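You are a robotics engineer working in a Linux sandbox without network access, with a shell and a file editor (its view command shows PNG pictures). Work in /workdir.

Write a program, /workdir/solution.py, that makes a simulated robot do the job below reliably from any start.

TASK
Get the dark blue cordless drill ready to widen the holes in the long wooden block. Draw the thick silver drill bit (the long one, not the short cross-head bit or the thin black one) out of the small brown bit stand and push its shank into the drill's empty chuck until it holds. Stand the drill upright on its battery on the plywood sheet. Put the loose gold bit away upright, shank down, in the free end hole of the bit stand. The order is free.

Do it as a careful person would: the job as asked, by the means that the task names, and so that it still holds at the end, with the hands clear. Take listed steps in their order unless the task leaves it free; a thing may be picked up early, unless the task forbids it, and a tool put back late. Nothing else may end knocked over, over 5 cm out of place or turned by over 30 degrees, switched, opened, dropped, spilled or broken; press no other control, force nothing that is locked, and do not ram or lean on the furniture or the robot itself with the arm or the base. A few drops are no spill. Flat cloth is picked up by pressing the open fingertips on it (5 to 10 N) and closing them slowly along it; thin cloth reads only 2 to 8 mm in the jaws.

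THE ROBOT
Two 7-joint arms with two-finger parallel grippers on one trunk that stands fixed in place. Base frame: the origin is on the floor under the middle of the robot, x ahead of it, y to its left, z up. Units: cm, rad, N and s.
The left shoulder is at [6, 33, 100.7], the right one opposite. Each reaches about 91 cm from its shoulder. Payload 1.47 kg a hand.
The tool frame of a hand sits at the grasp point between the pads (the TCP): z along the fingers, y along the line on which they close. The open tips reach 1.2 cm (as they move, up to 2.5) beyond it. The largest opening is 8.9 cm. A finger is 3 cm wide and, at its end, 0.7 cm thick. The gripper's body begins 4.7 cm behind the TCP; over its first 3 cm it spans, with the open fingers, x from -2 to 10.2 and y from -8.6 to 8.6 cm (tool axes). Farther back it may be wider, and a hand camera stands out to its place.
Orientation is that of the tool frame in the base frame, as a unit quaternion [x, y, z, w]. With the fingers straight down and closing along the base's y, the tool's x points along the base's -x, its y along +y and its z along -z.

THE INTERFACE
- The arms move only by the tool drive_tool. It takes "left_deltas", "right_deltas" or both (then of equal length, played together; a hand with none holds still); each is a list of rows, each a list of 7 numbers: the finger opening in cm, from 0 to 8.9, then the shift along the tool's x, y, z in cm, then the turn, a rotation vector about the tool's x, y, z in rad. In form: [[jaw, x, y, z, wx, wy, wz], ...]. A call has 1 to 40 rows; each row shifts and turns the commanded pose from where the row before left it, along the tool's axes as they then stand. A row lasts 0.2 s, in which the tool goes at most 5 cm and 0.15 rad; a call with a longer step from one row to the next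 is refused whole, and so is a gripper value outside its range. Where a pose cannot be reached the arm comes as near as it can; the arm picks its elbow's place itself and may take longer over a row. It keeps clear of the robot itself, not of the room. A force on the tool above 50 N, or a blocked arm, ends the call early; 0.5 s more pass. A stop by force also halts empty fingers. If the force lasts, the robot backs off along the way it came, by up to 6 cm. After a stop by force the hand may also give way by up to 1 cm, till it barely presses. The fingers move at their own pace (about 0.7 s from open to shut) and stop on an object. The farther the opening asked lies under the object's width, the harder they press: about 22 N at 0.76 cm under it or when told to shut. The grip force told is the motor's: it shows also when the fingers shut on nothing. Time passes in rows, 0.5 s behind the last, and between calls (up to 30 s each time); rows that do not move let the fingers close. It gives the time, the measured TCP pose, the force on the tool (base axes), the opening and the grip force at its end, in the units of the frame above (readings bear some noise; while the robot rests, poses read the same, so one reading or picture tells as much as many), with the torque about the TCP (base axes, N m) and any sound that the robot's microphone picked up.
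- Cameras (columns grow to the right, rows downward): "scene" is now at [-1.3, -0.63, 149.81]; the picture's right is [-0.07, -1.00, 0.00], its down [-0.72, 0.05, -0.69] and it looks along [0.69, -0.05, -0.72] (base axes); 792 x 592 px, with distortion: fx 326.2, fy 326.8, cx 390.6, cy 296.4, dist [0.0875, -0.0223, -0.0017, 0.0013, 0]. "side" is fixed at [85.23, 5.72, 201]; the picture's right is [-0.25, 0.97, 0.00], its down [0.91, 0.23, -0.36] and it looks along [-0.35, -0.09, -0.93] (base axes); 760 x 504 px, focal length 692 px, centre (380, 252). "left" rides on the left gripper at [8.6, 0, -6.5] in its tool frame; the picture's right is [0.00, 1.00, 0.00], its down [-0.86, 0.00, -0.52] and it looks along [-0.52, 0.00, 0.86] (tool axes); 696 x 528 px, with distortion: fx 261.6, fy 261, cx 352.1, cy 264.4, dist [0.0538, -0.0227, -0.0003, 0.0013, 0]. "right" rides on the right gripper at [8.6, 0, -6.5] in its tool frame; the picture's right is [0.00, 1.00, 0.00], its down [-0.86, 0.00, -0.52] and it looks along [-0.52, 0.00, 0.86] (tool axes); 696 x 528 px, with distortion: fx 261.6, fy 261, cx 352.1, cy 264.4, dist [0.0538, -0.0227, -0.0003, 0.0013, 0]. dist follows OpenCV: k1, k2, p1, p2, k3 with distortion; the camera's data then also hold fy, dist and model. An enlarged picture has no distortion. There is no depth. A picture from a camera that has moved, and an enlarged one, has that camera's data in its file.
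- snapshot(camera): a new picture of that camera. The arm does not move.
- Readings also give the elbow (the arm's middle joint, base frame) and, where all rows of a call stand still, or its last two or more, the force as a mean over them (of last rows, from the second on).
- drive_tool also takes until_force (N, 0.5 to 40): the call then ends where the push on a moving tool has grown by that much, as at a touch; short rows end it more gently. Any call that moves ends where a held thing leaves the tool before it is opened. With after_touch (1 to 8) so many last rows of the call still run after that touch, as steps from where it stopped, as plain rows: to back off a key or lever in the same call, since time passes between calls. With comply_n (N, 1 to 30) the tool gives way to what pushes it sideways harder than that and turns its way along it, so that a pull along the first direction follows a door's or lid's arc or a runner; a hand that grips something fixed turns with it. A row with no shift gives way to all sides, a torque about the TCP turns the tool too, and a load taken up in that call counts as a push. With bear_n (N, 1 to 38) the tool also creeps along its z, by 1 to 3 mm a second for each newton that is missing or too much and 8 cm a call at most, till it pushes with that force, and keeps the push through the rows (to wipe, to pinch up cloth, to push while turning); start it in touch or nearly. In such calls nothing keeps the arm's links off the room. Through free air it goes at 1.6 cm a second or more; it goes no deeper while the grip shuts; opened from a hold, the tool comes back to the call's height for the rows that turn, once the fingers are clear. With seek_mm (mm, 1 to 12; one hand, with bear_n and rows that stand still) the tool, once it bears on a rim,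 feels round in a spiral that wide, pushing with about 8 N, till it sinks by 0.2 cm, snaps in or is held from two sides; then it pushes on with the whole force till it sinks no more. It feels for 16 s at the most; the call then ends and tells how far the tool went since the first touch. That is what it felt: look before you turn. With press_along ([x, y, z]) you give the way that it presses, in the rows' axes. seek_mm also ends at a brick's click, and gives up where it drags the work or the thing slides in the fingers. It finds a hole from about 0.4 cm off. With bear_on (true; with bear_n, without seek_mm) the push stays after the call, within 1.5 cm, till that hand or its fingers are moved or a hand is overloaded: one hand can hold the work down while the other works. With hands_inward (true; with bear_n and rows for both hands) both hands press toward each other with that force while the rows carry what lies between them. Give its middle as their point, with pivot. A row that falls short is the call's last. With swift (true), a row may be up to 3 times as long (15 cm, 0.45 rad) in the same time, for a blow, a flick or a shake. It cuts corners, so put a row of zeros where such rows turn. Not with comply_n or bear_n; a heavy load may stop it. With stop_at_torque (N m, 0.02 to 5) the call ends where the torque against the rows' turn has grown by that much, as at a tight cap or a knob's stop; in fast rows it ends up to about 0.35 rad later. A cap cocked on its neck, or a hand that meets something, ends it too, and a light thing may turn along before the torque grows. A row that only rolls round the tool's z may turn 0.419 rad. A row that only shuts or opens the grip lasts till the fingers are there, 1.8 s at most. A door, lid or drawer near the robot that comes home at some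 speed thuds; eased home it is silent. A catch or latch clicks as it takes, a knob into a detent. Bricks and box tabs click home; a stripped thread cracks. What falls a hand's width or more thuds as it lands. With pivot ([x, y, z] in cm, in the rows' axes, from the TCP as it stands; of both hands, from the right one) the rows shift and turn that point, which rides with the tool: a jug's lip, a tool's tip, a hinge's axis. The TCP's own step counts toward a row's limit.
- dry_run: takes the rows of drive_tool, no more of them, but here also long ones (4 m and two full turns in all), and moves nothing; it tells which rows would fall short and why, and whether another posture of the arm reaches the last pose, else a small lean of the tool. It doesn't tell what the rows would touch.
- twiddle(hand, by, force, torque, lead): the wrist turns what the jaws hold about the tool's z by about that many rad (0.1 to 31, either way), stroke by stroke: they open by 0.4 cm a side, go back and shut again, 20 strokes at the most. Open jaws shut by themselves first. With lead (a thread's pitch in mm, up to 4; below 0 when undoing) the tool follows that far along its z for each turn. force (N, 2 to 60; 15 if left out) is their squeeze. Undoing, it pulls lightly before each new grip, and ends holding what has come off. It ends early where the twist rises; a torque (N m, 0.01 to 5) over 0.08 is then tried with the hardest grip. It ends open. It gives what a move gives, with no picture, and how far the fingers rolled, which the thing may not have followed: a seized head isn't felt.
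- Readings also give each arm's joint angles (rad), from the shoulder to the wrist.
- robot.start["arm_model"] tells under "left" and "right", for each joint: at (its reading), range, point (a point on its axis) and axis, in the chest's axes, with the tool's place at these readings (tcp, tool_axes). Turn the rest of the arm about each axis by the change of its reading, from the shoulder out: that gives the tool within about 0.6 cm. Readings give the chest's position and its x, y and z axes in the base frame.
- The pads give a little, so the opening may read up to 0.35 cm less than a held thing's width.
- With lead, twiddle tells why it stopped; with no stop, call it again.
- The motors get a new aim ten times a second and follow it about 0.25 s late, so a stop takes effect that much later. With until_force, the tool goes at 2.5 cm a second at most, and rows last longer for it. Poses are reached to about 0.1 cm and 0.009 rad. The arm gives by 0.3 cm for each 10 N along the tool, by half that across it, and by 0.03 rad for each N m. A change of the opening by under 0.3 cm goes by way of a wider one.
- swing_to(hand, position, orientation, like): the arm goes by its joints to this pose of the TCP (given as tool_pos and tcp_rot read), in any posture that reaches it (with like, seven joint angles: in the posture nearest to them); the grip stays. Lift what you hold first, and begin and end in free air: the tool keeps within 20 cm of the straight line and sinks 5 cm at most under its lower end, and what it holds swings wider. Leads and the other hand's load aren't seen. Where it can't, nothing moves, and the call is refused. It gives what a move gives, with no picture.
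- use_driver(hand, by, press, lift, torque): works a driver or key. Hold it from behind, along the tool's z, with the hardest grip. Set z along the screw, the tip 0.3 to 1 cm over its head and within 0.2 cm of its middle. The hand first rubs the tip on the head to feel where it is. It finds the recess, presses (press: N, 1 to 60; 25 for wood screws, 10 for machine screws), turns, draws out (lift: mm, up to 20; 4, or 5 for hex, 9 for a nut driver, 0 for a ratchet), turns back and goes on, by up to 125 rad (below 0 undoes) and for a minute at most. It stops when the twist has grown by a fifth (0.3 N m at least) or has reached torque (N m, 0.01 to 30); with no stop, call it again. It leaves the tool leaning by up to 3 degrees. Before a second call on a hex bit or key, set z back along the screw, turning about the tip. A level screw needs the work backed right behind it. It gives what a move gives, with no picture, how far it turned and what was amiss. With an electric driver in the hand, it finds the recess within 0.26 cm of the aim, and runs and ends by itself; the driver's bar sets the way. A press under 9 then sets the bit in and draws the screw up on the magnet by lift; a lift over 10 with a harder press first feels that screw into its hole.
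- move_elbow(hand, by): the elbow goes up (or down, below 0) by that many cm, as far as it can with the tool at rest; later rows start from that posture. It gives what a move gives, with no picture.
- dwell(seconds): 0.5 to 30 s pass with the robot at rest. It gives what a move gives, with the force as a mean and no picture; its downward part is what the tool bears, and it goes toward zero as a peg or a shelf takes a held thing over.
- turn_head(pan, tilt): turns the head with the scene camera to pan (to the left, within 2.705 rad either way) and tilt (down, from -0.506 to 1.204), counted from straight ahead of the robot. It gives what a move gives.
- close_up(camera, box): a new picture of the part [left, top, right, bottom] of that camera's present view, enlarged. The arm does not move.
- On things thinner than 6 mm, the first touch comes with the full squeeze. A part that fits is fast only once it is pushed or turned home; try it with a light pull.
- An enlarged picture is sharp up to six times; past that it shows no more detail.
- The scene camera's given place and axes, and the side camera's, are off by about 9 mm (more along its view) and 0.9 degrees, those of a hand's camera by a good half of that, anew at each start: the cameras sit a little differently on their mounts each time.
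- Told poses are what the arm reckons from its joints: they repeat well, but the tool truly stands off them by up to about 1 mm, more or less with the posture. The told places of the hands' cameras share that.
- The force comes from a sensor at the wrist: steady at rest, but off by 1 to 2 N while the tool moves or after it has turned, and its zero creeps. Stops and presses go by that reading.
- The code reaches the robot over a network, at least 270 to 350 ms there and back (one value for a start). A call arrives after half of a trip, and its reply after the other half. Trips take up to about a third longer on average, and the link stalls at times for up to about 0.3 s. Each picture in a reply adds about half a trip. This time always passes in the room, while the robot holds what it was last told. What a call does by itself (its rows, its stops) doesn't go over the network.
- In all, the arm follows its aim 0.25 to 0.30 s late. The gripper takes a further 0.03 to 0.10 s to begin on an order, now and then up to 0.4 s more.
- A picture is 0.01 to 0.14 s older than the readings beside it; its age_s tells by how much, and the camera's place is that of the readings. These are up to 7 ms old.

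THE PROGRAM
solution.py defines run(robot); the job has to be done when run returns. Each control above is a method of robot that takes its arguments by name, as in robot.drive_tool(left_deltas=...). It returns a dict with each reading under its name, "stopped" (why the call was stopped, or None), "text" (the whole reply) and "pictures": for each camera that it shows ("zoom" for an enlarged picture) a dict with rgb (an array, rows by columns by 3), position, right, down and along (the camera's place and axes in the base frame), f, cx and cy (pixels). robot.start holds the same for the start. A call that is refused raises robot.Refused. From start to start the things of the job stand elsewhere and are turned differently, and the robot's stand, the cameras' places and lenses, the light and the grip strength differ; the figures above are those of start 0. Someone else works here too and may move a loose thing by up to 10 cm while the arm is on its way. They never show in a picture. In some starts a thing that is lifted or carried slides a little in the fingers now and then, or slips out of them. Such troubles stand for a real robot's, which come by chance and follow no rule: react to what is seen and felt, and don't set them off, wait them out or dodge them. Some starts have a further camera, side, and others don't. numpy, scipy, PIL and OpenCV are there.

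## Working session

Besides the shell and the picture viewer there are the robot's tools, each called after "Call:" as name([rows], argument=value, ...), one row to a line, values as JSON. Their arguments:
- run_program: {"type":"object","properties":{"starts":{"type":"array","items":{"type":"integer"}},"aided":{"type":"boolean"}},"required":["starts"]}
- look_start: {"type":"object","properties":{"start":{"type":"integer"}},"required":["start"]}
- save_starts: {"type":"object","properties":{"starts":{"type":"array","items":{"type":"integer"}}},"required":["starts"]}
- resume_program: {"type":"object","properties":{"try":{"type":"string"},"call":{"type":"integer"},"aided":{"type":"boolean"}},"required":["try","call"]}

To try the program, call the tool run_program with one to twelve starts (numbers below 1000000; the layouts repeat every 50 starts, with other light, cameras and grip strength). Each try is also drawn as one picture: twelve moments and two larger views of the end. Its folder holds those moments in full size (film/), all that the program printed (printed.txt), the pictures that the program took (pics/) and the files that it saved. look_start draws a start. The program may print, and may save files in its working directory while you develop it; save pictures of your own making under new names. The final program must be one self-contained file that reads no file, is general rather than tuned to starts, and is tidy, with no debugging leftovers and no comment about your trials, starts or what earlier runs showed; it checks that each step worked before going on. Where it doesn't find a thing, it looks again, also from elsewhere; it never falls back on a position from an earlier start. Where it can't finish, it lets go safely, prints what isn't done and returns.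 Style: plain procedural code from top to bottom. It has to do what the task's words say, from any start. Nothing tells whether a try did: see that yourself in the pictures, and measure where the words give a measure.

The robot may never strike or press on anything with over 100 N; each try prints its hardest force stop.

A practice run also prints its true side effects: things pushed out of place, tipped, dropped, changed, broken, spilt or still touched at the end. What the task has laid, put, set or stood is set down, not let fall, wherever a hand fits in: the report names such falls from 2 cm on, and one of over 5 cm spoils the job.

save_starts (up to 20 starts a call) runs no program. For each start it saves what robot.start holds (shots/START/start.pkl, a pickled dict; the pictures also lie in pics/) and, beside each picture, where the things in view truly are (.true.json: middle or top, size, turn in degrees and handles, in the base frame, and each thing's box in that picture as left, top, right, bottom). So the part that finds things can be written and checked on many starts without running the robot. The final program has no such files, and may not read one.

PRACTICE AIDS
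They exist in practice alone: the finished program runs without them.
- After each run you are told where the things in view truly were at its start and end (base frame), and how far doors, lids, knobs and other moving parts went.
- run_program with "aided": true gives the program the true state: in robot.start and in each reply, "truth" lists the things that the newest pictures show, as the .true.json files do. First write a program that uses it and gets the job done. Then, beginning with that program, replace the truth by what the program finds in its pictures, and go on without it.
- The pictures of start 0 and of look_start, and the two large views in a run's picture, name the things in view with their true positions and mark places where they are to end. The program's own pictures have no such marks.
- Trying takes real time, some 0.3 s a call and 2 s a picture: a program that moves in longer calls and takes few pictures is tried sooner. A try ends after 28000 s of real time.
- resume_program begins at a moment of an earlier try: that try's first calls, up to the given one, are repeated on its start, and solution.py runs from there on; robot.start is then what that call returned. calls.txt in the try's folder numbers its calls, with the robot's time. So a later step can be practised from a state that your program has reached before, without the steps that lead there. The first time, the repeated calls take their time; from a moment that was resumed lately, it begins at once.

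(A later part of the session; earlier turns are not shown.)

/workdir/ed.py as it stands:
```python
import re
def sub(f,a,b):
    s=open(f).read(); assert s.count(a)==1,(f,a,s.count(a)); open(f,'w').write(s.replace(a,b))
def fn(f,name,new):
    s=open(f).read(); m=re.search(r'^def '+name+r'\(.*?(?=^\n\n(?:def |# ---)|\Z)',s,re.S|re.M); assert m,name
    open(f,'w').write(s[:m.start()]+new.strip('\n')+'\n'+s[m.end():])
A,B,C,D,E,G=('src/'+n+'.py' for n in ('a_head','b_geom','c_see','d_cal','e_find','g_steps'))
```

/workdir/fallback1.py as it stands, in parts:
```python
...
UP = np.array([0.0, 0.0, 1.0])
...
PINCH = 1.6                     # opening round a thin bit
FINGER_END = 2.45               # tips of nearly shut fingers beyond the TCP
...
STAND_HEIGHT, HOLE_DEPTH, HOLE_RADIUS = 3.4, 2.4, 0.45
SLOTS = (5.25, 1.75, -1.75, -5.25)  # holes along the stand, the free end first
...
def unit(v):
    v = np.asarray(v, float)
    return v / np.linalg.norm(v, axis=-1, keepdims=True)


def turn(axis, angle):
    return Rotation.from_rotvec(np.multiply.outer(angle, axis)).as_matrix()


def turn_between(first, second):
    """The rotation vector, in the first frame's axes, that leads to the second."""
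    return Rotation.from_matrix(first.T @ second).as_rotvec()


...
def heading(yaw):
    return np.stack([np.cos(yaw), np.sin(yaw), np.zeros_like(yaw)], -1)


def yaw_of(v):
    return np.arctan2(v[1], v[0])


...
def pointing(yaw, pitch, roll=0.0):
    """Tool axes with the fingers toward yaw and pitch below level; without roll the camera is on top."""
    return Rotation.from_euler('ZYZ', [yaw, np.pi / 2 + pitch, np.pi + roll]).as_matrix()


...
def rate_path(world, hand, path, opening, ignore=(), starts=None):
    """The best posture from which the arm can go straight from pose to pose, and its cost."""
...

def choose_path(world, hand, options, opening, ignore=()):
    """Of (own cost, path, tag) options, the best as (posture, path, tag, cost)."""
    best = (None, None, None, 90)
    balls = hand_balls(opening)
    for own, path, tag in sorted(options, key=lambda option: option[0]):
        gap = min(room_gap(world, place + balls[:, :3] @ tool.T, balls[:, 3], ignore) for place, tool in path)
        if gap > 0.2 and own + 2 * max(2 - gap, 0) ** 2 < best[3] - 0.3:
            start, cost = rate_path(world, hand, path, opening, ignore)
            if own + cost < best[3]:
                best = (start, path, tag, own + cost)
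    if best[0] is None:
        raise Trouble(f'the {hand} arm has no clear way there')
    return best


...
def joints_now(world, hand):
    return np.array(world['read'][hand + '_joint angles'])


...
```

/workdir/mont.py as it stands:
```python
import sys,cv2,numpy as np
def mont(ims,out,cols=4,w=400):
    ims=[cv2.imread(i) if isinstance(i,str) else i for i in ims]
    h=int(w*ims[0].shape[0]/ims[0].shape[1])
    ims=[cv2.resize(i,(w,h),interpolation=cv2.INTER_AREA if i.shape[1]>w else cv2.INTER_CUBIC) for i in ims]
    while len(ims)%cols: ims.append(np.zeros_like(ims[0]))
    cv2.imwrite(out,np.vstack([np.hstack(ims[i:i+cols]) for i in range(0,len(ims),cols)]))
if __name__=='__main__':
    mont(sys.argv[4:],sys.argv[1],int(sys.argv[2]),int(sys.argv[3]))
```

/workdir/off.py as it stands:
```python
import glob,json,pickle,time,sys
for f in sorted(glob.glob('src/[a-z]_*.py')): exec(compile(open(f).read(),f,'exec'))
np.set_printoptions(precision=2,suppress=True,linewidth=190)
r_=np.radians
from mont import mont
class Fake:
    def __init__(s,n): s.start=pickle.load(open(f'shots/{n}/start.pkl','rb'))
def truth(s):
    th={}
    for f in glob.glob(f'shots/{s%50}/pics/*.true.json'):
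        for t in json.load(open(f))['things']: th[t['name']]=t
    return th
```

```bash
cd /workdir && cat > e5.py <<'EOF'
exec(open('ed.py').read())
sub(B,"def choose_path(world, hand, options, opening, ignore=()):","def choose_path(world, hand, options, opening, ignore=(), starts=None):")
sub(B,"start, cost = rate_path(world, hand, path, opening, ignore)","start, cost = rate_path(world, hand, path, opening, ignore, starts)")
EOF
python3 e5.py; cat > t10.py <<'E'
exec(open('off.py').read())
def opts(world,mouth,inward,standoff,end,way):
    sight=unit(mouth-np.array([-1,0,150.]))
    aligned, sideways = Rotation.align_vectors([inward], [way])[0].as_matrix(), np.cross([0, 1, 0], way)
    options=[]
    for roll in np.radians(np.arange(0, 360, 15)):
        tool = turn(inward, roll) @ aligned
        near = mouth - tool @ end - standoff * inward
        path = [(near + 1.5 * tool @ sideways, tool), (near, tool), (near + (standoff + HOLE_DEPTH) * inward, tool)]
        options.append((10 * max(0.6 - abs(tool[:, 1] @ sight), 0), path, round(abs(tool[:, 1] @ sight),2)))
    return options
for d in sys.argv[1:]:
    w,a=pickle.load(open(sorted(glob.glob(f'runs/{d}/*lying.pkl'))[-1],'rb'))
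    middle=a[1]; hole=w['stand'][0]+SLOTS[0]*heading(w['stand'][1]); q0=joints_now(w,'left'); M=w['model']['left']
    out=[]
    for yaw in (180,135,225,90,270,0):
        w['read']['left_joint angles']=q0
        way=heading(r_(yaw)); tool, grip = pointing(yaw_of(way), np.pi / 2, np.pi), middle - 2.5 * way + (FINGER_END - 0.3) * UP
        try: q=choose_path(w,'left',[(0,[(grip,tool),(grip+11*UP,tool)],0)],PINCH)[0]
        except Trouble: out.append(f'{yaw}:nopinch'); continue
        w['read']['left_joint angles']=q
        O=opts(w,hole,-UP,9,np.array([-7.25,0,2.15]),np.array([-1.,0,0]))
        D=[]
        for own,path,tag in O:
            g=path[0]
            for k,lead in enumerate(([(grip+2*UP,tool),(np.r_[grip[:2],g[0][2]],g[1])],[(grip+2*UP,tool),(np.r_[grip[:2],g[0][2]],tool@turn(turn_between(tool,g[1]),0.5))])):
                D.append((own+2*k,[(grip,tool)]+lead+path,(k,tag)))
        t=time.time()
        try: _,p,tag,c=choose_path(w,'left',D,0.8,(),q[None]); out.append(f'{yaw}:{c:.0f}@{np.degrees(yaw_of(p[-1][1][:,2])):.0f},{tag[0]},{tag[1]}')
        except Trouble: out.append(f'{yaw}:NONE')
    print(d,middle[:2].round(),hole[:2].round(),*out,'%.1fs'%(time.time()-t),flush=True)
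E
(python3 t10.py 033_start4 033_start6 033_start8 033_start10 033_start11 033_start13 031_start3 031_start9 > o1.txt 2>&1 &  python3 t10.py 033_start16 033_start17 033_start18 033_start19 033_start22 022_start21 028_start24 022_start5 > o2.txt 2>&1; wait); cat o1.txt o2.txt
```

```text
033_start4 [60. 15.] [73.  8.] 180:2@-75,1,0.71 135:nopinch 225:6@-90,1,0.72 90:0@-75,0,0.71 270:NONE 0:3@-75,0,0.71 0.5s
033_start6 [70. 14.] [60. 28.] 180:1@-90,0,0.62 135:0@-75,0,0.68 225:10@-105,1,0.53 90:0@-75,0,0.68 270:NONE 0:2@-75,0,0.68 0.4s
033_start8 [55. 10.] [47. 24.] 180:2@-105,0,0.45 135:2@-90,0,0.54 225:5@-105,0,0.45 90:2@-105,0,0.45 270:nopinch 0:nopinch 0.3s
033_start10 [60. 15.] [69.  8.] 180:2@-75,1,0.69 135:nopinch 225:4@-90,1,0.7 90:6@-75,0,0.69 270:NONE 0:2@-75,0,0.69 0.3s
033_start11 [54. 15.] [46. 27.] 180:2@-90,0,0.52 135:3@-90,0,0.52 225:6@-90,0,0.52 90:3@-90,0,0.52 270:NONE 0:1@-75,0,0.58 0.3s
033_start13 [55. 15.] [44. 30.] 180:2@-90,0,0.5 135:3@-90,0,0.5 225:5@-105,0,0.4 90:3@-90,0,0.5 270:NONE 0:1@-75,0,0.57 0.2s
031_start3 [54. 10.] [54. 22.] 180:1@-105,0,0.51 135:0@-90,0,0.59 225:5@-120,1,0.4 90:1@-90,0,0.59 270:NONE 0:0@-90,0,0.59 0.3s
031_start9 [55. 15.] [54.  7.] 180:1@-105,0,0.57 135:4@-105,0,0.57 225:4@-105,0,0.57 90:5@-105,0,0.57 270:NONE 0:1@-90,0,0.61 0.2s
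033_start16 [55. 20.] [56. 11.] 180:1@-90,0,0.62 135:6@-90,0,0.62 225:3@-105,0,0.57 90:1@-105,0,0.57 270:NONE 0:2@-90,0,0.62 0.3s
033_start17 [ 30. -50.] [60. 36.] 180:nopinch 135:nopinch 225:nopinch 90:nopinch 270:nopinch 0:nopinch 0.3s
033_start18 [49. 12.] [56. 17.] 180:NONE 135:NONE 225:nopinch 90:NONE 270:NONE 0:NONE 1.0s
033_start19 [55. 15.] [58. 23.] 180:2@-105,0,0.53 135:0@-90,0,0.62 225:nopinch 90:0@-90,0,0.62 270:nopinch 0:3@-90,0,0.62 0.3s
033_start22 [58. 20.] [72.  6.] 180:3@-75,0,0.7 135:1@-75,0,0.7 225:4@-90,1,0.71 90:1@-75,0,0.7 270:NONE 0:7@-90,0,0.71 0.7s
022_start21 [55. 15.] [85. 26.] 180:6@45,0,0.37 135:8@45,1,0.37 225:6@45,0,0.37 90:8@-60,0,0.76 270:5@45,0,0.37 0:13@-60,1,0.76 1.7s
028_start24 [46. 29.] [49. 15.] 180:2@-105,0,0.5 135:2@-105,0,0.5 225:2@-105,0,0.5 90:2@-105,0,0.5 270:NONE 0:NONE 1.0s
022_start5 [51. 23.] [60. 15.] 180:0@-105,0,0.58 135:2@-90,0,0.64 225:2@-105,0,0.58 90:0@-90,0,0.64 270:NONE 0:3@-90,0,0.64 0.6s
```

```bash
cd /workdir && ls && wc -l src/*.py && cat src/a_head.py src/b_geom.py
```

```text
base.py
e1.py
e2.py
e3.py
e4.py
e5.py
ed.py
fallback1.py
final.py
kin.py
lg.sh
lq.sh
lt.sh
m1.py
m2.py
mk.sh
mont.py
o1.txt
o2.txt
off.py
pics
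runs
shots
solution.py
src
src_old1
src_old2
start0
t1.py
t10.py
t2.py
t3.py
t4.py
t5.py
t6.py
t7.py
t8.py
t9.py
tab.py
v
x1.py
x10.py
x10a.py
x11.py
x2.py
x3.py
x4.py
x5.py
x6.py
x7.py
x8.py
x9.py
xl.py
   35 src/a_head.py
  325 src/b_geom.py
   91 src/c_see.py
   49 src/d_cal.py
   43 src/dbg.py
  266 src/e_find.py
  514 src/g_steps.py
    7 src/wrap.py
 1330 total
"""Stand the drill on the plywood, fit the silver bit into its chuck and put the gold bit away.

Lengths are in cm in the base frame; a pose is a pair (position, rotation matrix).
"""
import itertools

import cv2
import numpy as np
from scipy import ndimage
from scipy.optimize import least_squares, minimize
from scipy.spatial import KDTree
from scipy.spatial.transform import Rotation

UP = np.array([0.0, 0.0, 1.0])
WIDE = 8.9                      # largest finger opening
PINCH = 1.6                     # opening round a thin bit
FINGER_END = 2.45               # tips of nearly shut fingers beyond the TCP
PLYWOOD_THICK = 1.2
BLOCK_HEIGHT = 10.1
RING_HEIGHT, RING_RADIUS = 28.55, 2.45
CHUCK_RISE, CHUCK_REACH = 2.65, 5.85  # the chuck's mouth above and ahead of the ring's middle
BORE_RADIUS = 0.4
STAND_HEIGHT, HOLE_DEPTH, HOLE_RADIUS = 3.4, 2.4, 0.45
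SLOTS = (5.25, 1.75, -1.75, -5.25)  # holes along the stand, the free end first
BIT_LENGTH = 9.5
SURVEY_VIEWS = ((15, 0, 73, 180), (-8, -60, 60, 90), (15, 30, 60, 90), (-8, 0, 45, 0),  # y of the aim; yaw, pitch, roll
                (15, -30, 60, -90), (15, 0, 73, 0), (-8, -90, 55, 0), (15, -90, 45, 0))
EYE = np.array([8.6, 0, -6.5])  # the hand's camera and its axes, in tool axes
EYE_AXES = np.array([[0, -0.8563, -0.5165], [1, 0, 0], [0, -0.5165, 0.8563]])


class Trouble(Exception):
    """A step did not work."""


# ---------------------------------------------------------------- geometry

def unit(v):
    v = np.asarray(v, float)
    return v / np.linalg.norm(v, axis=-1, keepdims=True)


def turn(axis, angle):
    return Rotation.from_rotvec(np.multiply.outer(angle, axis)).as_matrix()


def turn_between(first, second):
    """The rotation vector, in the first frame's axes, that leads to the second."""
    return Rotation.from_matrix(first.T @ second).as_rotvec()


def apply(rotations, vectors):
    return np.einsum('...ij,...j->...i', rotations, vectors)


def heading(yaw):
    return np.stack([np.cos(yaw), np.sin(yaw), np.zeros_like(yaw)], -1)


def yaw_of(v):
    return np.arctan2(v[1], v[0])


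def wrap(angle):
    return (angle + np.pi) % (2 * np.pi) - np.pi


def pointing(yaw, pitch, roll=0.0):
    """Tool axes with the fingers toward yaw and pitch below level; without roll the camera is on top."""
    return Rotation.from_euler('ZYZ', [yaw, np.pi / 2 + pitch, np.pi + roll]).as_matrix()


def between(first, second, step, swing, eased=False):
    """Poses after the first up to the second, evenly spaced or with a gentle start and stop."""
    shift, spin = second[0] - first[0], turn_between(first[1], second[1])
    count = int(max(np.linalg.norm(shift) / step, np.linalg.norm(spin) / swing)) + 1
    parts = np.linspace(0, 1, count + 1)
    if eased:
        parts = (1 - np.cos(np.linspace(0, np.pi, min(count + 10, 40) + 1))) / 2
    return [(first[0] + shift * part, first[1] @ turn(spin, part)) for part in parts[1:]]


# ---------------------------------------------------------------- arm model and clearance

def forward(model, joints):
    """TCP, tool axes, joint points and joint axes for rows of joint angles."""
    joints = np.atleast_2d(joints)
    rotation, shift = np.tile(np.eye(3), (len(joints), 1, 1)), np.zeros((len(joints), 3))
    points, axes = [], []
    for point, axis, angles in zip(model['point'], model['axis'], (joints - model['at']).T):
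        points.append(rotation @ point + shift)
        axes.append(rotation @ axis)
        rotation = rotation @ turn(axis, angles)
        shift = points[-1] - rotation @ point
    return rotation @ model['tcp'] + shift, rotation @ model['tool_axes'].T, np.stack(points, 1), np.stack(axes, 1)


def angle_about(axis, u, v):
    return np.arctan2(np.cross(u, v) @ axis, np.sum(u * v, -1) - (u @ axis) * (v @ axis))


def two_turns(a, b, u, v, sign):
    """Angles about the square axes b and then a that take u to v, and whether there are any."""
    rest = np.sum(u * u, -1) - (v @ a) ** 2 - (u @ b) ** 2
    middle = np.outer(v @ a, a) + np.outer(u @ b, b) + np.outer(sign * np.sqrt(np.maximum(rest, 0)), np.cross(a, b))
    return angle_about(a, middle, v), angle_about(b, u, middle), rest >= 0


def postures(model, pose):
    """Joint angles that reach a pose, sampled over the last joint's range."""
    axis, point = model['axis'], model['point']
    low, high = model['range'].T
    grid = np.meshgrid(np.linspace(low[6], high[6], 120) - model['at'][6], [1, -1], [1, -1])
    q7, wrist_side, shoulder_side = (g.ravel() for g in grid)
    whole, last = pose[1] @ model['tool_axes'], turn(axis[6], q7)
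    span = last @ (whole.T @ (point[0] - pose[0]) + model['tcp'] - point[6]) + point[6] - point[5]
    upper, fore = point[0] - point[3], point[5] - point[3]
    cosine = (upper @ upper + fore @ fore - np.sum(span * span, 1)) / (2 * np.linalg.norm(upper) * np.linalg.norm(fore))
    bend = angle_about(axis[3], upper, fore)
    q4 = np.sign(bend) * np.arccos(np.clip(cosine, -1, 1)) - bend
    q6, q5, solved = two_turns(-axis[5], -axis[4], turn(axis[3], -q4) @ upper - fore, span, wrist_side)
    root = whole @ (turn(axis[3], q4) @ turn(axis[4], q5) @ turn(axis[5], q6) @ last).transpose(0, 2, 1)
    q1, q2, _ = two_turns(axis[0], axis[1], np.tile(axis[2], (len(root), 1)), root @ axis[2], shoulder_side)
    q3 = angle_about(axis[2], axis[1], (turn(axis[0], q1) @ turn(axis[1], q2)).transpose(0, 2, 1) @ root @ axis[1])
    joints = (np.column_stack([q1, q2, q3, q4, q5, q6, q7]) + model['at'] - low) % (2 * np.pi) + low
    return joints[solved & (abs(cosine) < 1) & (joints > low + 0.2).all(1) & (joints < high - 0.2).all(1)]


def follow(model, joints, pose):
    """Least joint motion to a nearby pose, and what is still missing from it."""
    for _ in range(3):
        tcp, tool, points, axes = forward(model, joints)
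        miss = np.hstack([(pose[0] - tcp) / 30, np.cross(tool, pose[1][None], axis=1).sum(2) / 2])
        effect = np.concatenate([np.cross(axes, tcp[:, None] - points) / 30, axes], 2)
        damped = effect.transpose(0, 2, 1) @ effect + 0.002 * np.eye(6)
        joints = joints + (effect @ np.linalg.solve(damped, miss[..., None]))[..., 0]
    return joints, np.linalg.norm(miss, axis=1)


def hand_balls(opening):
    """Balls (x, y, z, radius in tool axes) that cover the gripper and its camera."""
    half = opening / 2
    side = [(x, half + 0.4, z, 0.45) for x in (-1.1, 1.1) for z in (2.0, 0.7, -0.6)]
    side += [(0, half + 0.8, -2, 1.3), (0, half + 2.4, -3.4, 1.1), (0, 4.4 + 0.73 * half, -4.8, 1.0),
             (0, 2.9, -7, 2.7), (0, 2.2, -10, 3.3), (0, 1.4, -13.5, 3.9)]
    middle = [(0, 0, -7, 2.7), (0, 0, -17, 4.6), (0, 0, -21, 4.4), (0, 0, -25.5, 5), (9, 0, -8.3, 2.3), (5.5, 0, -11, 1.3)]
    return np.array(side + [(x, -y, z, r) for x, y, z, r in side] + middle)


def arm_balls(model, joints, opening):
    """Centres and radii of the balls that cover the hand and, with room to spare, the arm."""
    tcp, tool, points, axes = forward(model, joints)
    hand = hand_balls(opening)
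    elbow, wrist = points[:, 3], points[:, 5]
    fore = axes[:, 4] * np.sum((elbow - wrist) * axes[:, 4], 1, keepdims=True)
    links = [(elbow, 10), ((elbow + points[:, 0]) / 2, 9), (wrist + fore, 8), (wrist + 0.75 * fore, 8), (wrist + 0.5 * fore, 8)]
    links += [(wrist + part * fore + side * axes[:, 5], 6.5) for part in (0, 0.25) for side in (-4, 4)]
    centres = np.concatenate([tcp[:, None] + hand[:, :3] @ tool.transpose(0, 2, 1), np.stack([c for c, _ in links], 1)], 1)
    return centres, np.r_[hand[:, 3], [r for _, r in links]]


def room_gap(world, centres, radii, ignore=()):
    """Least distance from balls to the desk and the known things, each an upright box."""
    gap = centres[..., 2] - world['desk'] + np.where(radii < 0.5, 3, 0)
    for name, (top, half, yaw) in world['boxes'].items():
        if name not in ignore:
            local = (centres - top) @ turn(UP, yaw)
            outside = np.concatenate([abs(local[..., :2]) - half, local[..., 2:]], -1)
            gap = np.minimum(gap, np.linalg.norm(np.maximum(outside, 0), axis=-1) + np.minimum(outside.max(-1), 0))
    return (gap - radii).min(-1)


def arm_gap(world, hand, joints, opening, ignore=()):
    """Least distance of an arm in these postures from the room and from the rest of the robot."""
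    centres, radii = arm_balls(world['model'][hand], joints, opening)
    other = 'right' if hand == 'left' else 'left'
    others, sizes = arm_balls(world['model'][other], joints_now(world, other), world['read'][other + '_opening'])
    apart = np.linalg.norm(centres[:, :, None] - others[0], axis=-1) - radii[:, None] - sizes
    neck = np.hypot(centres[..., 0] + 11, centres[..., 1]) - radii - 6
    head = np.linalg.norm(centres - [-6, 0, 152], axis=-1) - radii - 12
    above = centres - world['model'][other]['point'][0]
    shoulder = np.linalg.norm(np.maximum(above, [-np.inf, -np.inf, 0]), axis=-1) - radii - 15
    refused = [20 * (np.linalg.norm(joints - posture, axis=-1) - 0.3) for posture in world['refused']]
    return np.min([room_gap(world, centres, radii, ignore), apart.min((1, 2)), np.min([neck, head, shoulder], (0, 2)), *refused], 0)


def strain(model, joints):
    """How awkward postures are: near joint limits, stretched out, or with the elbow low."""
    low, high = model['range'].T
    near = np.maximum(0.55 - np.minimum(joints - low, high - joints), 0)
    points = forward(model, joints)[2]
    sag = np.maximum(points[:, 0, 2] + 10 - points[:, 3, 2], 0)
    return (25 * (near ** 2).sum(1) + 25 * np.maximum(0.85 - joints[:, 3], 0) ** 2 + 0.3 * joints[:, 2] ** 2
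            + 0.05 * sag ** 2 + 100 * (near.max(1) > 0.37))


def rate_path(world, hand, path, opening, ignore=(), starts=None):
    """The best posture from which the arm can go straight from pose to pose, and its cost."""
    model = world['model'][hand]
    if starts is None:
        starts = postures(model, path[0])
        if len(starts) == 0:
            return None, np.inf
        starts = starts[np.argsort(strain(model, starts))[:40]]
    joints, gap, worst = starts, arm_gap(world, hand, starts, opening, ignore), strain(model, starts)
    for first, second in zip(path, path[1:]):
        for pose in between(first, second, 3.0, 0.12):
            after, miss = follow(model, joints, pose)
            jerk = np.maximum(abs(after - joints).max(1) - 0.25, 0)
            worst = np.maximum(worst, strain(model, after) + 30 * jerk + 100 * (miss > 0.01))
            joints, gap = after, np.minimum(gap, arm_gap(world, hand, after, opening, ignore))
    cost = worst + 2 * np.maximum(2 - gap, 0) ** 2 + 100 * (gap < 0.2)
    cost += 0.04 * ((starts - joints_now(world, hand)) ** 2).sum(1)
    return starts[cost.argmin()], cost.min()


def choose_path(world, hand, options, opening, ignore=(), starts=None):
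    """Of (own cost, path, tag) options, the best as (posture, path, tag, cost)."""
    best = (None, None, None, 90)
    balls = hand_balls(opening)
    for own, path, tag in sorted(options, key=lambda option: option[0]):
        gap = min(room_gap(world, place + balls[:, :3] @ tool.T, balls[:, 3], ignore) for place, tool in path)
        if gap > 0.2 and own + 2 * max(2 - gap, 0) ** 2 < best[3] - 0.3:
            start, cost = rate_path(world, hand, path, opening, ignore, starts)
            if own + cost < best[3]:
                best = (start, path, tag, own + cost)
    if best[0] is None:
        raise Trouble(f'the {hand} arm has no clear way there')
    return best


# ---------------------------------------------------------------- moving

def joints_now(world, hand):
    return np.array(world['read'][hand + '_joint angles'])


def pose_now(world, hand):
    read = world['read']
    return read[hand + '_tool_pos'] + world['offset'][hand], Rotation.from_quat(read[hand + '_tcp_rot']).as_matrix()


def force_now(world, hand):
    return np.array(world['read'][hand + '_contact_force'])


def play(world, hand, rows, **options):
    """Run rows without their finger opening; tell whether the call was stopped."""
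    rows = [[world['jaw'][hand], *map(float, row)] for row in rows]
    for first in range(0, len(rows), 40):
        world['read'] = world['robot'].drive_tool(**{hand + '_deltas': rows[first:first + 40]}, **options)
        if world['read']['stopped']:
            return True
    return False


def rest(world, hand, rows=2):
    play(world, hand, [np.zeros(6)] * rows)


def set_jaw(world, hand, opening):
    world['jaw'][hand] = opening
    rest(world, hand, 3)
    return world['read'][hand + '_opening']


def glide(world, hand, path, step=3.0, swing=0.1, eased=False, **options):
    """Go straight from pose to pose; tell whether the move was stopped."""
    poses = [pose_now(world, hand)]
    for pose in path:
        poses += between(poses[-1], pose, step, swing, eased)
    rows = [np.r_[a[1].T @ (b[0] - a[0]), turn_between(a[1], b[1])] for a, b in zip(poses, poses[1:])]
    return play(world, hand, rows, **options)


def shift_by(world, hand, shift, step=2.0, **options):
    place, tool = pose_now(world, hand)
    return glide(world, hand, [(place + shift, tool)], step, **options)


def holds(world, hand):
    return world['jaw'][hand] == 0 and world['read'][hand + '_opening'] > 0.3


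def travel_gap(world, hand, joints):
    """The arm's clearance in these postures, with that of a bit in its fingers."""
    gap = arm_gap(world, hand, joints, world['read'][hand + '_opening'])
    if hand == 'left' and holds(world, hand):
        tcp, tool = forward(world['model'][hand], joints)[:2]
        gap = np.minimum(gap, room_gap(world, (tcp + tool @ world['held'][0])[:, None], np.ones(1)))
    return gap


def travel(world, hand, goal):
    """Go by the joints to a posture, on a detour where the direct way is not clear; tell whether it got there."""
    model, start = world['model'][hand], joints_now(world, hand)
    low, high = model['range'].T
    random = np.random.default_rng(0)
    ends = travel_gap(world, hand, np.array([start, goal]))
    wanted = np.minimum(np.minimum(ends[0] + 0.3 * np.arange(40), ends[1] + 0.3 * np.arange(40)[::-1]) - 0.5, 9)
    best, least = None, np.inf
    for spread in np.linspace(0, 0.8, 150):
        via = np.clip((start + goal) / 2 + spread * random.normal(size=7), low + 0.25, high - 0.25)
        way = np.vstack([np.linspace(start, via, 20), np.linspace(via, goal, 20)])
        gap = travel_gap(world, hand, way)
        tcp = forward(model, way)[0]
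        detour = np.linalg.norm(np.diff(tcp, axis=0), axis=1).sum() - np.linalg.norm(tcp[-1] - tcp[0])
        cost = max((wanted - gap).max(), 0) + spread + 0.03 * detour
        if cost < least and gap.min() > min(ends.min() - 0.5, 2):
            best, least = way, cost
        if least < spread + 0.3:
            break
    if best is None:
        raise Trouble(f'the {hand} arm has no clear way to its next posture')
    done = 0
    while done < 39:
        for stop in range(39, done, -1):
            tcp, tool = forward(model, best[done:stop + 1])[:2]
            straight = abs(best[done:stop + 1] - np.linspace(best[done], best[stop], len(tcp))).max() < 0.08
            bulge = np.linalg.norm(tcp - np.linspace(tcp[0], tcp[-1], len(tcp)), axis=1).max()
            if straight and bulge < 15 and tcp[:, 2].min() > min(tcp[0, 2], tcp[-1, 2]) - 3:
                break
        try:
            world['read'] = world['robot'].swing_to(hand=hand, position=tcp[-1].tolist(), like=best[stop].tolist(),
                                                    orientation=Rotation.from_matrix(tool[-1]).as_quat().tolist())
        except world['robot'].Refused:
            world['refused'].append(best[stop])
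            return False
        if world['read']['stopped']:
            raise Trouble(f'the {hand} arm was stopped on its way')
        done = stop
    return True


def reach(world, hand, options, opening, ignore=()):
    """Bring the hand to the beginning of the best of these paths; give that path and its tag."""
    world['refused'] = []
    for _ in range(6):
        start, path, tag, _ = choose_path(world, hand, options, opening, ignore)
        if travel(world, hand, start):
            world['refused'] = []
            return path, tag
    raise Trouble(f'the {hand} arm cannot swing there')


def new_world(robot):
    start = robot.start
    models = {}
    for hand in ('left', 'right'):
        model = {key: np.array(value, float) for key, value in start['arm_model'][hand].items()}
        model['axis'] = unit(model['axis'])
        model['point'] += start['chest position']
        model['tcp'] += start['chest position']
        models[hand] = model
    return {'robot': robot, 'read': start, 'model': models, 'jaw': {'left': WIDE, 'right': WIDE}, 'boxes': {}, 'desk': 75.0,
            'mount': {camera: np.zeros(6) for camera in ('left', 'right', 'scene')}, 'whole': {}, 'refused': [],
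            'offset': {'left': np.zeros(3), 'right': np.zeros(3)}, 'fitted': False, 'failures': 0, 'decoys': [],
            'orders': [order for order in itertools.permutations(range(4)) if order[0] == 0]}
```

```bash
cd /workdir && cat src/g_steps.py | head -330
```

```text
# ---------------------------------------------------------------- keeping track of things

def park(world, hand):
    side = 1 if hand == 'left' else -1
    reach(world, hand, [(0, [(np.array([30.0, 52 * side, 118]), pointing(-0.9 * side, 0.7))], None)], WIDE)


def note_drill(world, ring, yaw, doubt=0.0):
    world['drill'] = (ring, yaw)
    world['boxes']['drill'] = (ring + 1.5 * heading(yaw) + 4.6 * UP, np.array([4.5, 3.2]) + doubt, yaw)
    world['boxes']['battery'] = (ring + 2.3 * heading(yaw) - 21 * UP, np.array([6.5, 3.8]), yaw)
    if world['fitted']:
        world['boxes']['fitted bit'] = (ring + 9.5 * heading(yaw) + 3.3 * UP, np.array([3.8, 0.8]) + doubt, yaw)


def note_stand(world, middle, yaw, heights=(BIT_LENGTH - HOLE_DEPTH,) * 4):
    world['stand'] = (middle, yaw)
    world['boxes']['stand'] = (middle, np.array([7, 3]), yaw)
    for slot, (along, height) in enumerate(zip(SLOTS, heights)):
        world['boxes'][slot] = (middle + along * heading(yaw) + height * UP, np.array([0.3, 0.3]), yaw)


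def look_around(world):
    """Pictures of the whole desk from all round, taken from above everything that may stand on it."""
    world['boxes']['unseen'] = (np.array([78, 0, 110]), np.array([40, 90]), 0.0)
    pictures = []
    for side, *angles in SURVEY_VIEWS:
        aim = np.array([58, side + (0, 6, -6)[world['failures'] % 3], 76])
        try:
            reach(world, 'left', [(0, [eye_pose(aim, *angles, 58)], None)], WIDE)
        except Trouble:
            continue
        rest(world, 'left', 1)
        pictures.append(snap(world, 'left'))
    del world['boxes']['unseen']
    return pictures + [snap(world, 'scene')]


def search(world, name, near, find, *details):
    """Find a thing in wide views of the place where it was last, or else in views from all round."""
    found = find(world, [look_from(world, near, yaw, dip, 40, 40) for yaw, dip in ((-1.6, 55), (-0.8, 80), (0, 55))], *details)
    found = found or find(world, look_around(world), *details)
    if found is None:
        raise Trouble(f'the {name} is not in sight')
    return found


def survey(world):
    """Calibrate the cameras on pictures of the desk, and find the larger things in them."""
    world['boxes'] = {'unseen': (np.array([78, 0, 110]), np.array([40, 90]), 0.0)}
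    world['read'] = world['robot'].turn_head(pan=0.05, tilt=0.85)
    park(world, 'right')
    pictures = look_around(world)
    if len(pictures) < 6:
        raise Trouble('too few views of the desk could be taken')
    calibrate(world, pictures)
    world['grey'] = {'left': desk_tint(world, pictures[:-1]), 'scene': desk_tint(world, pictures[-1:])}
    find_fixtures(world, pictures)
    drill, stand = find_drill(world, pictures), find_stand(world, pictures)
    if drill is None or stand is None:
        raise Trouble('the drill or the bit stand is not in sight')
    note_drill(world, *drill)
    note_stand(world, *stand)


def locate_drill(world):
    note_drill(world, *world['drill'], doubt=10)
    note_drill(world, *search(world, 'upright drill', world['drill'][0] - 5 * UP, find_drill))


def locate_chuck(world):
    """The mouth of the chuck and the direction into it."""
    ring, yaw = world['drill']
    near = ring + CHUCK_RISE * UP + CHUCK_REACH * heading(yaw)
    pictures = [look_from(world, (near + ring) / 2, yaw + np.pi + side, dip, 21, 5.5) for side, dip in ((0, 45), (0, 17), (-0.6, 30))]
    keep('chuck', world, pictures)
    mouth = locate_hole(pictures, sheet_of_points(near, (2.5, 2), 0.015, heading(yaw + np.pi / 2), -UP), BORE_RADIUS)
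    ring = find_ring(world, pictures, ring, 2.5)
    if mouth is None or ring is None:
        raise Trouble("the chuck's mouth is not in sight")
    note_drill(world, ring, yaw_of(mouth - ring))
    return mouth, -heading(yaw_of(mouth - ring))


def view_stand(world):
    """Pictures of the stand from the side and from above."""
    middle, yaw = world['stand']
    across = min(yaw + np.pi / 2, yaw - np.pi / 2, key=lambda angle: heading(angle) @ ([6, 45, 0] - middle))
    return [look_from(world, middle + 2 * UP, across + side, dip, 28, 9) for side, dip in ((0, 50), (np.pi, 80))]


def locate_stand(world):
    """Measure the stand afresh; for the gold and the silver bit give their slot, its opening and whether they stand in it."""
    note_stand(world, *search(world, 'bit stand', world['stand'][0], find_stand))
    pictures = view_stand(world)
    keep('stand', world, pictures)
    middle, yaw = world['stand']
    found = fit_stand(world, pictures, sheet_of_points(middle, (11, 11), 0.07), yaw + np.radians(np.arange(-8, 8.1, 0.7)))
    if found is None or np.linalg.norm(found[0] - middle) > 1.5:
        raise Trouble('the bit stand has moved')
    readings = [(angle, read_stand(world, pictures, found[0], angle)) for angle in (found[1], found[1] + np.pi)]
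    (yaw, looks), order = max(itertools.product(readings, world['orders']), key=lambda pair: pair[0][1][list(pair[1][:3])].trace())
    world['orders'] = [order]
    heights = np.full(4, BIT_LENGTH - HOLE_DEPTH)
    heights[order[2]] *= 0.7
    slots = {}
    for kind, slot in (('gold', order[0]), ('silver', order[3])):
        near = found[0] + SLOTS[slot] * heading(yaw)
        filled = looks[slot, 0] < 0.6 and (kind == 'silver' or gold_stands_in(world, pictures[0], near, yaw))
        slots[kind] = (slot, locate_hole(pictures, sheet_of_points(near, (1.2, 1.2), 0.015), HOLE_RADIUS), filled)
        heights[slot] *= filled
    note_stand(world, found[0], yaw, heights)
    return slots


# ---------------------------------------------------------------- the drill

def on_plywood(world):
    return np.linalg.norm(world['spots'][:, :2] - world['drill'][0][:2], axis=1).min() < 7


def ease_off(world, hand):
    """Give way to what presses on the opened fingers, until nothing does."""
    for _ in range(10):
        rest(world, hand, 3)
        push = np.array(world['read'][hand + '_mean force'])
        if np.linalg.norm(push) < 0.8:
            return
        shift_by(world, hand, 0.7 * unit(push), 0.3)


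def grip_drill(world, hand, path):
    """Close in on the drill as long as it is seen in its place and nothing is touched; tell whether it is gripped."""
    ring = world['drill'][0]
    set_jaw(world, hand, WIDE)
    for place, tool in path[1:]:
        seen = find_ring(world, [snap(world, 'left', ring, 10)], ring, 0.8)
        if seen is None or glide(world, hand, [(place + seen - ring, tool)], 0.5, until_force=4):
            break
    else:
        if 5 < set_jaw(world, hand, 0) < 6.4:
            return True
        set_jaw(world, hand, WIDE)
    place, tool = pose_now(world, hand)
    glide(world, hand, [(np.r_[path[0][0][:2], place[2]], tool), path[0]], 1)
    return False


def carry_options(world):
    """Ways to take the drill by its body just under the chuck, lift it over the block and set it on the plywood."""
    (ring, yaw), spots = world['drill'], world['spots']
    options = []
    for ahead, slant, pitch, facing in itertools.product((57, 53), (95, 105, 115), (0.21, 0.35), (165, 175, 185, 195)):
        spot = spots[np.linalg.norm(spots[:, :2] - (ahead, spots[:, 1].max() - 2), axis=1).argmin()]
        tool, last = pointing(yaw + np.radians(slant), pitch), pointing(np.radians(facing + slant), pitch)
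        grip, end = ring - 1.05 * UP + 0.3 * tool[:, 2], spot + (RING_HEIGHT - 1.05) * UP
        path = [(grip - back * tool[:, 2] + rise * UP, tool) for back, rise in ((8, 10), (8, 0), (4, 0), (0, 0), (0, 13))]
        path += [(end - back * heading(yaw_of(last[:, 2])) + rise * UP, last) for back, rise in ((0, 12), (0, 2.5), (0, -2), (8, -2))]
        options.append((0.003 * (facing - 165) ** 2 + 0.2 * (slant - 95) + 10 * (pitch - 0.21) + 0.3 * (57 - ahead), path, slant))
    return options


def carry_drill(world):
    """Lift the drill over to the plywood, lower it till it stands and let go without brushing it."""
    ring = world['drill'][0]
    note_drill(world, *world['drill'], doubt=10)
    path, slant = reach(world, 'left', carry_options(world), WIDE, ['drill'])
    print('carry', slant, path[6][0])
    if not grip_drill(world, 'left', path[:4]):
        return
    rel(world, 'grip')
    for pose, step in zip(path[4:7], (2, 1, 2)):
        if glide(world, 'left', [pose], step, eased=True):
            rest(world, 'left', 5)
            break
        rel(world, 'carry')
    if holds(world, 'left'):
        shift_by(world, 'left', (path[-1][0][2] - pose_now(world, 'left')[0][2]) * UP, 0.2, until_force=6)
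        shift_by(world, 'left', -0.4 * UP, 0.15)
        for opening, drop in ((6.8, 1.3), (WIDE, 0)):
            set_jaw(world, 'left', opening)
            shift_by(world, 'left', -drop * UP, 0.3)
            ease_off(world, 'left')
    set_jaw(world, 'left', WIDE)
    place, tool = pose_now(world, 'left')
    note_drill(world, np.r_[place[:2], ring[2] + PLYWOOD_THICK], yaw_of(tool[:, 2]) - np.radians(slant))
    shift_by(world, 'left', -8 * heading(yaw_of(tool[:, 2])))
    shift_by(world, 'left', (path[4][0][2] - place[2]) * UP)
    rel(world, 'free')


def stand_drill(world):
    """Carry the drill onto the plywood and see it standing there."""
    if not on_plywood(world):
        carry_drill(world)
    locate_drill(world)
    if not on_plywood(world):
        raise Trouble('the drill is not on the plywood yet')


def steady_drill(world):
    """Take hold of the standing drill with the right hand and swivel its chuck toward the left hand."""
    ring, yaw = world['drill']
    pivot = ring + 1.5 * heading(yaw)
    options = []
    for facing, slant in itertools.product(np.radians([140, 150, 160]), np.radians([90, 105, 120])):
        yaws = yaw + np.linspace(0, wrap(facing - yaw), 4)
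        arc = [(pivot - 1.5 * heading(angle) - 2.75 * UP, pointing(angle - slant, 0.21)) for angle in yaws]
        grip, tool = arc[0]
        options.append((5 * facing + 15 * slant, [(grip - back * tool[:, 2], tool) for back in (10, 4)] + arc, facing))
    look_from(world, ring, -0.9, 55, 38, 10)
    path, facing = reach(world, 'right', options, WIDE, ['drill'])
    if not grip_drill(world, 'right', path[:3]):
        park(world, 'right')
        locate_drill(world)
        raise Trouble('the right hand did not get hold of the drill')
    glide(world, 'right', path[3:], 1, 0.05)
    note_drill(world, pivot - 1.5 * heading(facing), facing)


def release_drill(world):
    set_jaw(world, 'right', WIDE)
    shift_by(world, 'right', -10 * pose_now(world, 'right')[1][:, 2])
    park(world, 'right')


# ---------------------------------------------------------------- the bits

def draw_bit(world, slot):
    """Grip a bit in the stand from above and draw it out."""
    middle, yaw = world['stand']
    foot = middle + SLOTS[slot] * heading(yaw) - HOLE_DEPTH * UP
    options = []
    for spin, lean in itertools.product(np.radians(np.arange(0, 360, 30)), np.radians([0, 15, -15, 30, -30, 45, -45])):
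        tool = pointing(yaw + spin, np.pi / 2 + lean)
        grip = foot + 7 * UP - 0.7 * tool[:, 2]
        options.append((10 * abs(lean) + 3 * abs(np.sin(spin)), [(grip + 14 * UP, tool), (grip + 6 * UP, tool), (grip, tool)], None))
    path, _ = reach(world, 'left', options, 2.4, [slot])
    set_jaw(world, 'left', 2.4)
    glide(world, 'left', path[1:2])
    clear = not stand_has_moved(world, snap(world, 'left')) and not glide(world, 'left', path[2:], 0.4, until_force=4)
    if clear and not stand_has_moved(world, snap(world, 'left')):
        if not 0.62 < set_jaw(world, 'left', 0) < 1:
            set_jaw(world, 'left', 2.4)
        place, tool = pose_now(world, 'left')
        world['held'] = ((foot - place) @ tool * [1, 0, 1], -UP @ path[2][1])
        shift_by(world, 'left', 4 * UP, 0.5)
    glide(world, 'left', path[:1], 2)
    if not holds(world, 'left'):
        raise Trouble('the silver bit did not come out of the stand')


def lay_bit_down(world):
    """Lay the held bit on a bare spot with room all round it, as flat as the hand allows."""
    end, way = world['held']
    room = room_gap(world, world['bare'][:, None] + 9 * UP, np.zeros(1))
    spot = world['bare'][np.argmax(5 * np.minimum(room, 12) - np.linalg.norm(world['bare'][:, :2] - (55, 25), axis=1))]
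    options = []
    for yaw, pitch in itertools.product(np.radians(np.arange(0, 360, 30)), np.radians(np.arange(20, 161, 5))):
        tool = pointing(yaw, pitch)
        ends = np.array([end, end - BIT_LENGTH * way]) @ tool.T
        down = spot - np.r_[ends[:, :2].mean(0), ends[:, 2].min() - 0.35]
        options.append((20 * abs(tool[2] @ way), [(down + rise * UP, tool) for rise in (11, 5, -0.5)], None))
    path, _ = reach(world, 'left', options, PINCH)
    glide(world, 'left', path[1:2], 0.5, until_force=4)
    glide(world, 'left', path[2:], 0.15, until_force=3)
    set_jaw(world, 'left', PINCH)
    glide(world, 'left', path[:1], 2)


def drag_bit(world):
    """Slide the pinched bit along the surface toward the open desk and let go; give where it then lies."""
    (place, tool), (end, way) = pose_now(world, 'left'), world['held']
    balls = np.vstack([hand_balls(0.6), np.column_stack([np.linspace(end, end - BIT_LENGTH * way, 9), np.full(9, 0.3)])])
    centres = place + balls[:, :3] @ tool.T
    shifts = 6 * heading(np.radians(np.arange(0, 360, 15)))
    gaps = sum(room_gap(world, centres + part * shifts[:, None], balls[:, 3]) for part in (0.1, 0.3, 0.6, 1))
    middles = centres[-5] + shifts
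    shift = shifts[np.argmax(gaps - 0.5 * KDTree(world['bare']).query(middles)[0])]
    print('drag', shift)
    glide(world, 'left', [(place + 0.4 * UP, tool), (place + shift + 0.4 * UP, tool), (place + shift + 0.1 * UP, tool)], 0.4, until_force=4)
    set_jaw(world, 'left', PINCH)
    shift_by(world, 'left', 11 * UP)
    return centres[-5] + shift


def lift_bit(world):
    """Raise the pinched bit, tilting the hand on the way as far as it can go so that the shank points down."""
    place, tool = pose_now(world, 'left')
    lifts = []
    for tilt, swivel, rise in itertools.product((np.pi / 2, 1.0, 0), (0, 0.8, -0.8), (2, 7)):
        last = (place + (rise + 5 + 7 * tilt) * UP, turn(UP, swivel) @ tool @ turn([0, 1, 0], tilt))
        path = [(place, tool), (place + rise * UP, tool), last]
        cost = rate_path(world, 'left', path, world['read']['left_opening'], starts=joints_now(world, 'left')[None])[1]
        lifts.append((cost - 15 * tilt + 0.3 * rise + 5 * abs(swivel), path[1:]))
    if glide(world, 'left', min(lifts, key=lambda lift: lift[0])[1], 1.5, 0.12):
        shift_by(world, 'left', 5 * UP)


def pinch_bit(world, kind, near):
    """Pinch a lying bit with the fingertips flat on the surface; tell whether that could be done by its flutes."""
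    middle, yaw = search(world, f'{kind} bit', near, find_lying_bit, kind)
    picture = look_from(world, middle, yaw_of(middle - [6, 33, 0]), 85, 25, 8)
    keep('lying', world, picture, middle, yaw)
    points, yaws = sheet_of_points(middle, (8, 8), 0.06), yaw + np.radians(np.arange(-6, 6.1, 1.5))
    middle, yaw, score = fit_bit(world, [picture], points, kind, yaws)
    way = toward_shank(picture, middle, yaw)
    if score < 0.5 or way is None:
        world['decoys'].append(middle)
        raise Trouble(f'the {kind} bit is not where it seemed to be')
    options = []
    for back, roll in itertools.product((2.5, 3.3, 1.6, 5, 0, -1, -2, -3, -4, -5), (np.pi, 0)):
        tool, grip = pointing(yaw_of(way), np.pi / 2, roll), middle - back * way + (FINGER_END - 0.3) * UP
        ready = 1 < back < 4 and roll > 0
        cost = abs(back - 2.5) if ready else 0.2 * abs(back) + 4 / (1 + world['failures'])
        options.append((cost, [(grip + 13 * UP + 4 * way, tool)] + [(grip + rise * UP, tool) for rise in (11, 1, 0)], ready))
    path, ready = reach(world, 'left', options, PINCH)
    print('pinch', ready, (middle - path[-1][0]) @ way)
    set_jaw(world, 'left', PINCH)
    seen, _, score = fit_bit(world, [snap(world, 'left', middle, 8)], points, kind, yaws)
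    aside = seen - middle - (seen - middle) @ way * way
    if score < 0.3 or np.linalg.norm(aside) > 0.6:
        raise Trouble(f'the {kind} bit has moved')
    path = [(place + aside, tool) for place, tool in path]
    if not glide(world, 'left', path[1:3], 0.5, until_force=4):
        shift_by(world, 'left', -2.6 * UP, 0.1, until_force=3)
        shift_by(world, 'left', -0.25 * UP, 0.1)
        set_jaw(world, 'left', 0)
```

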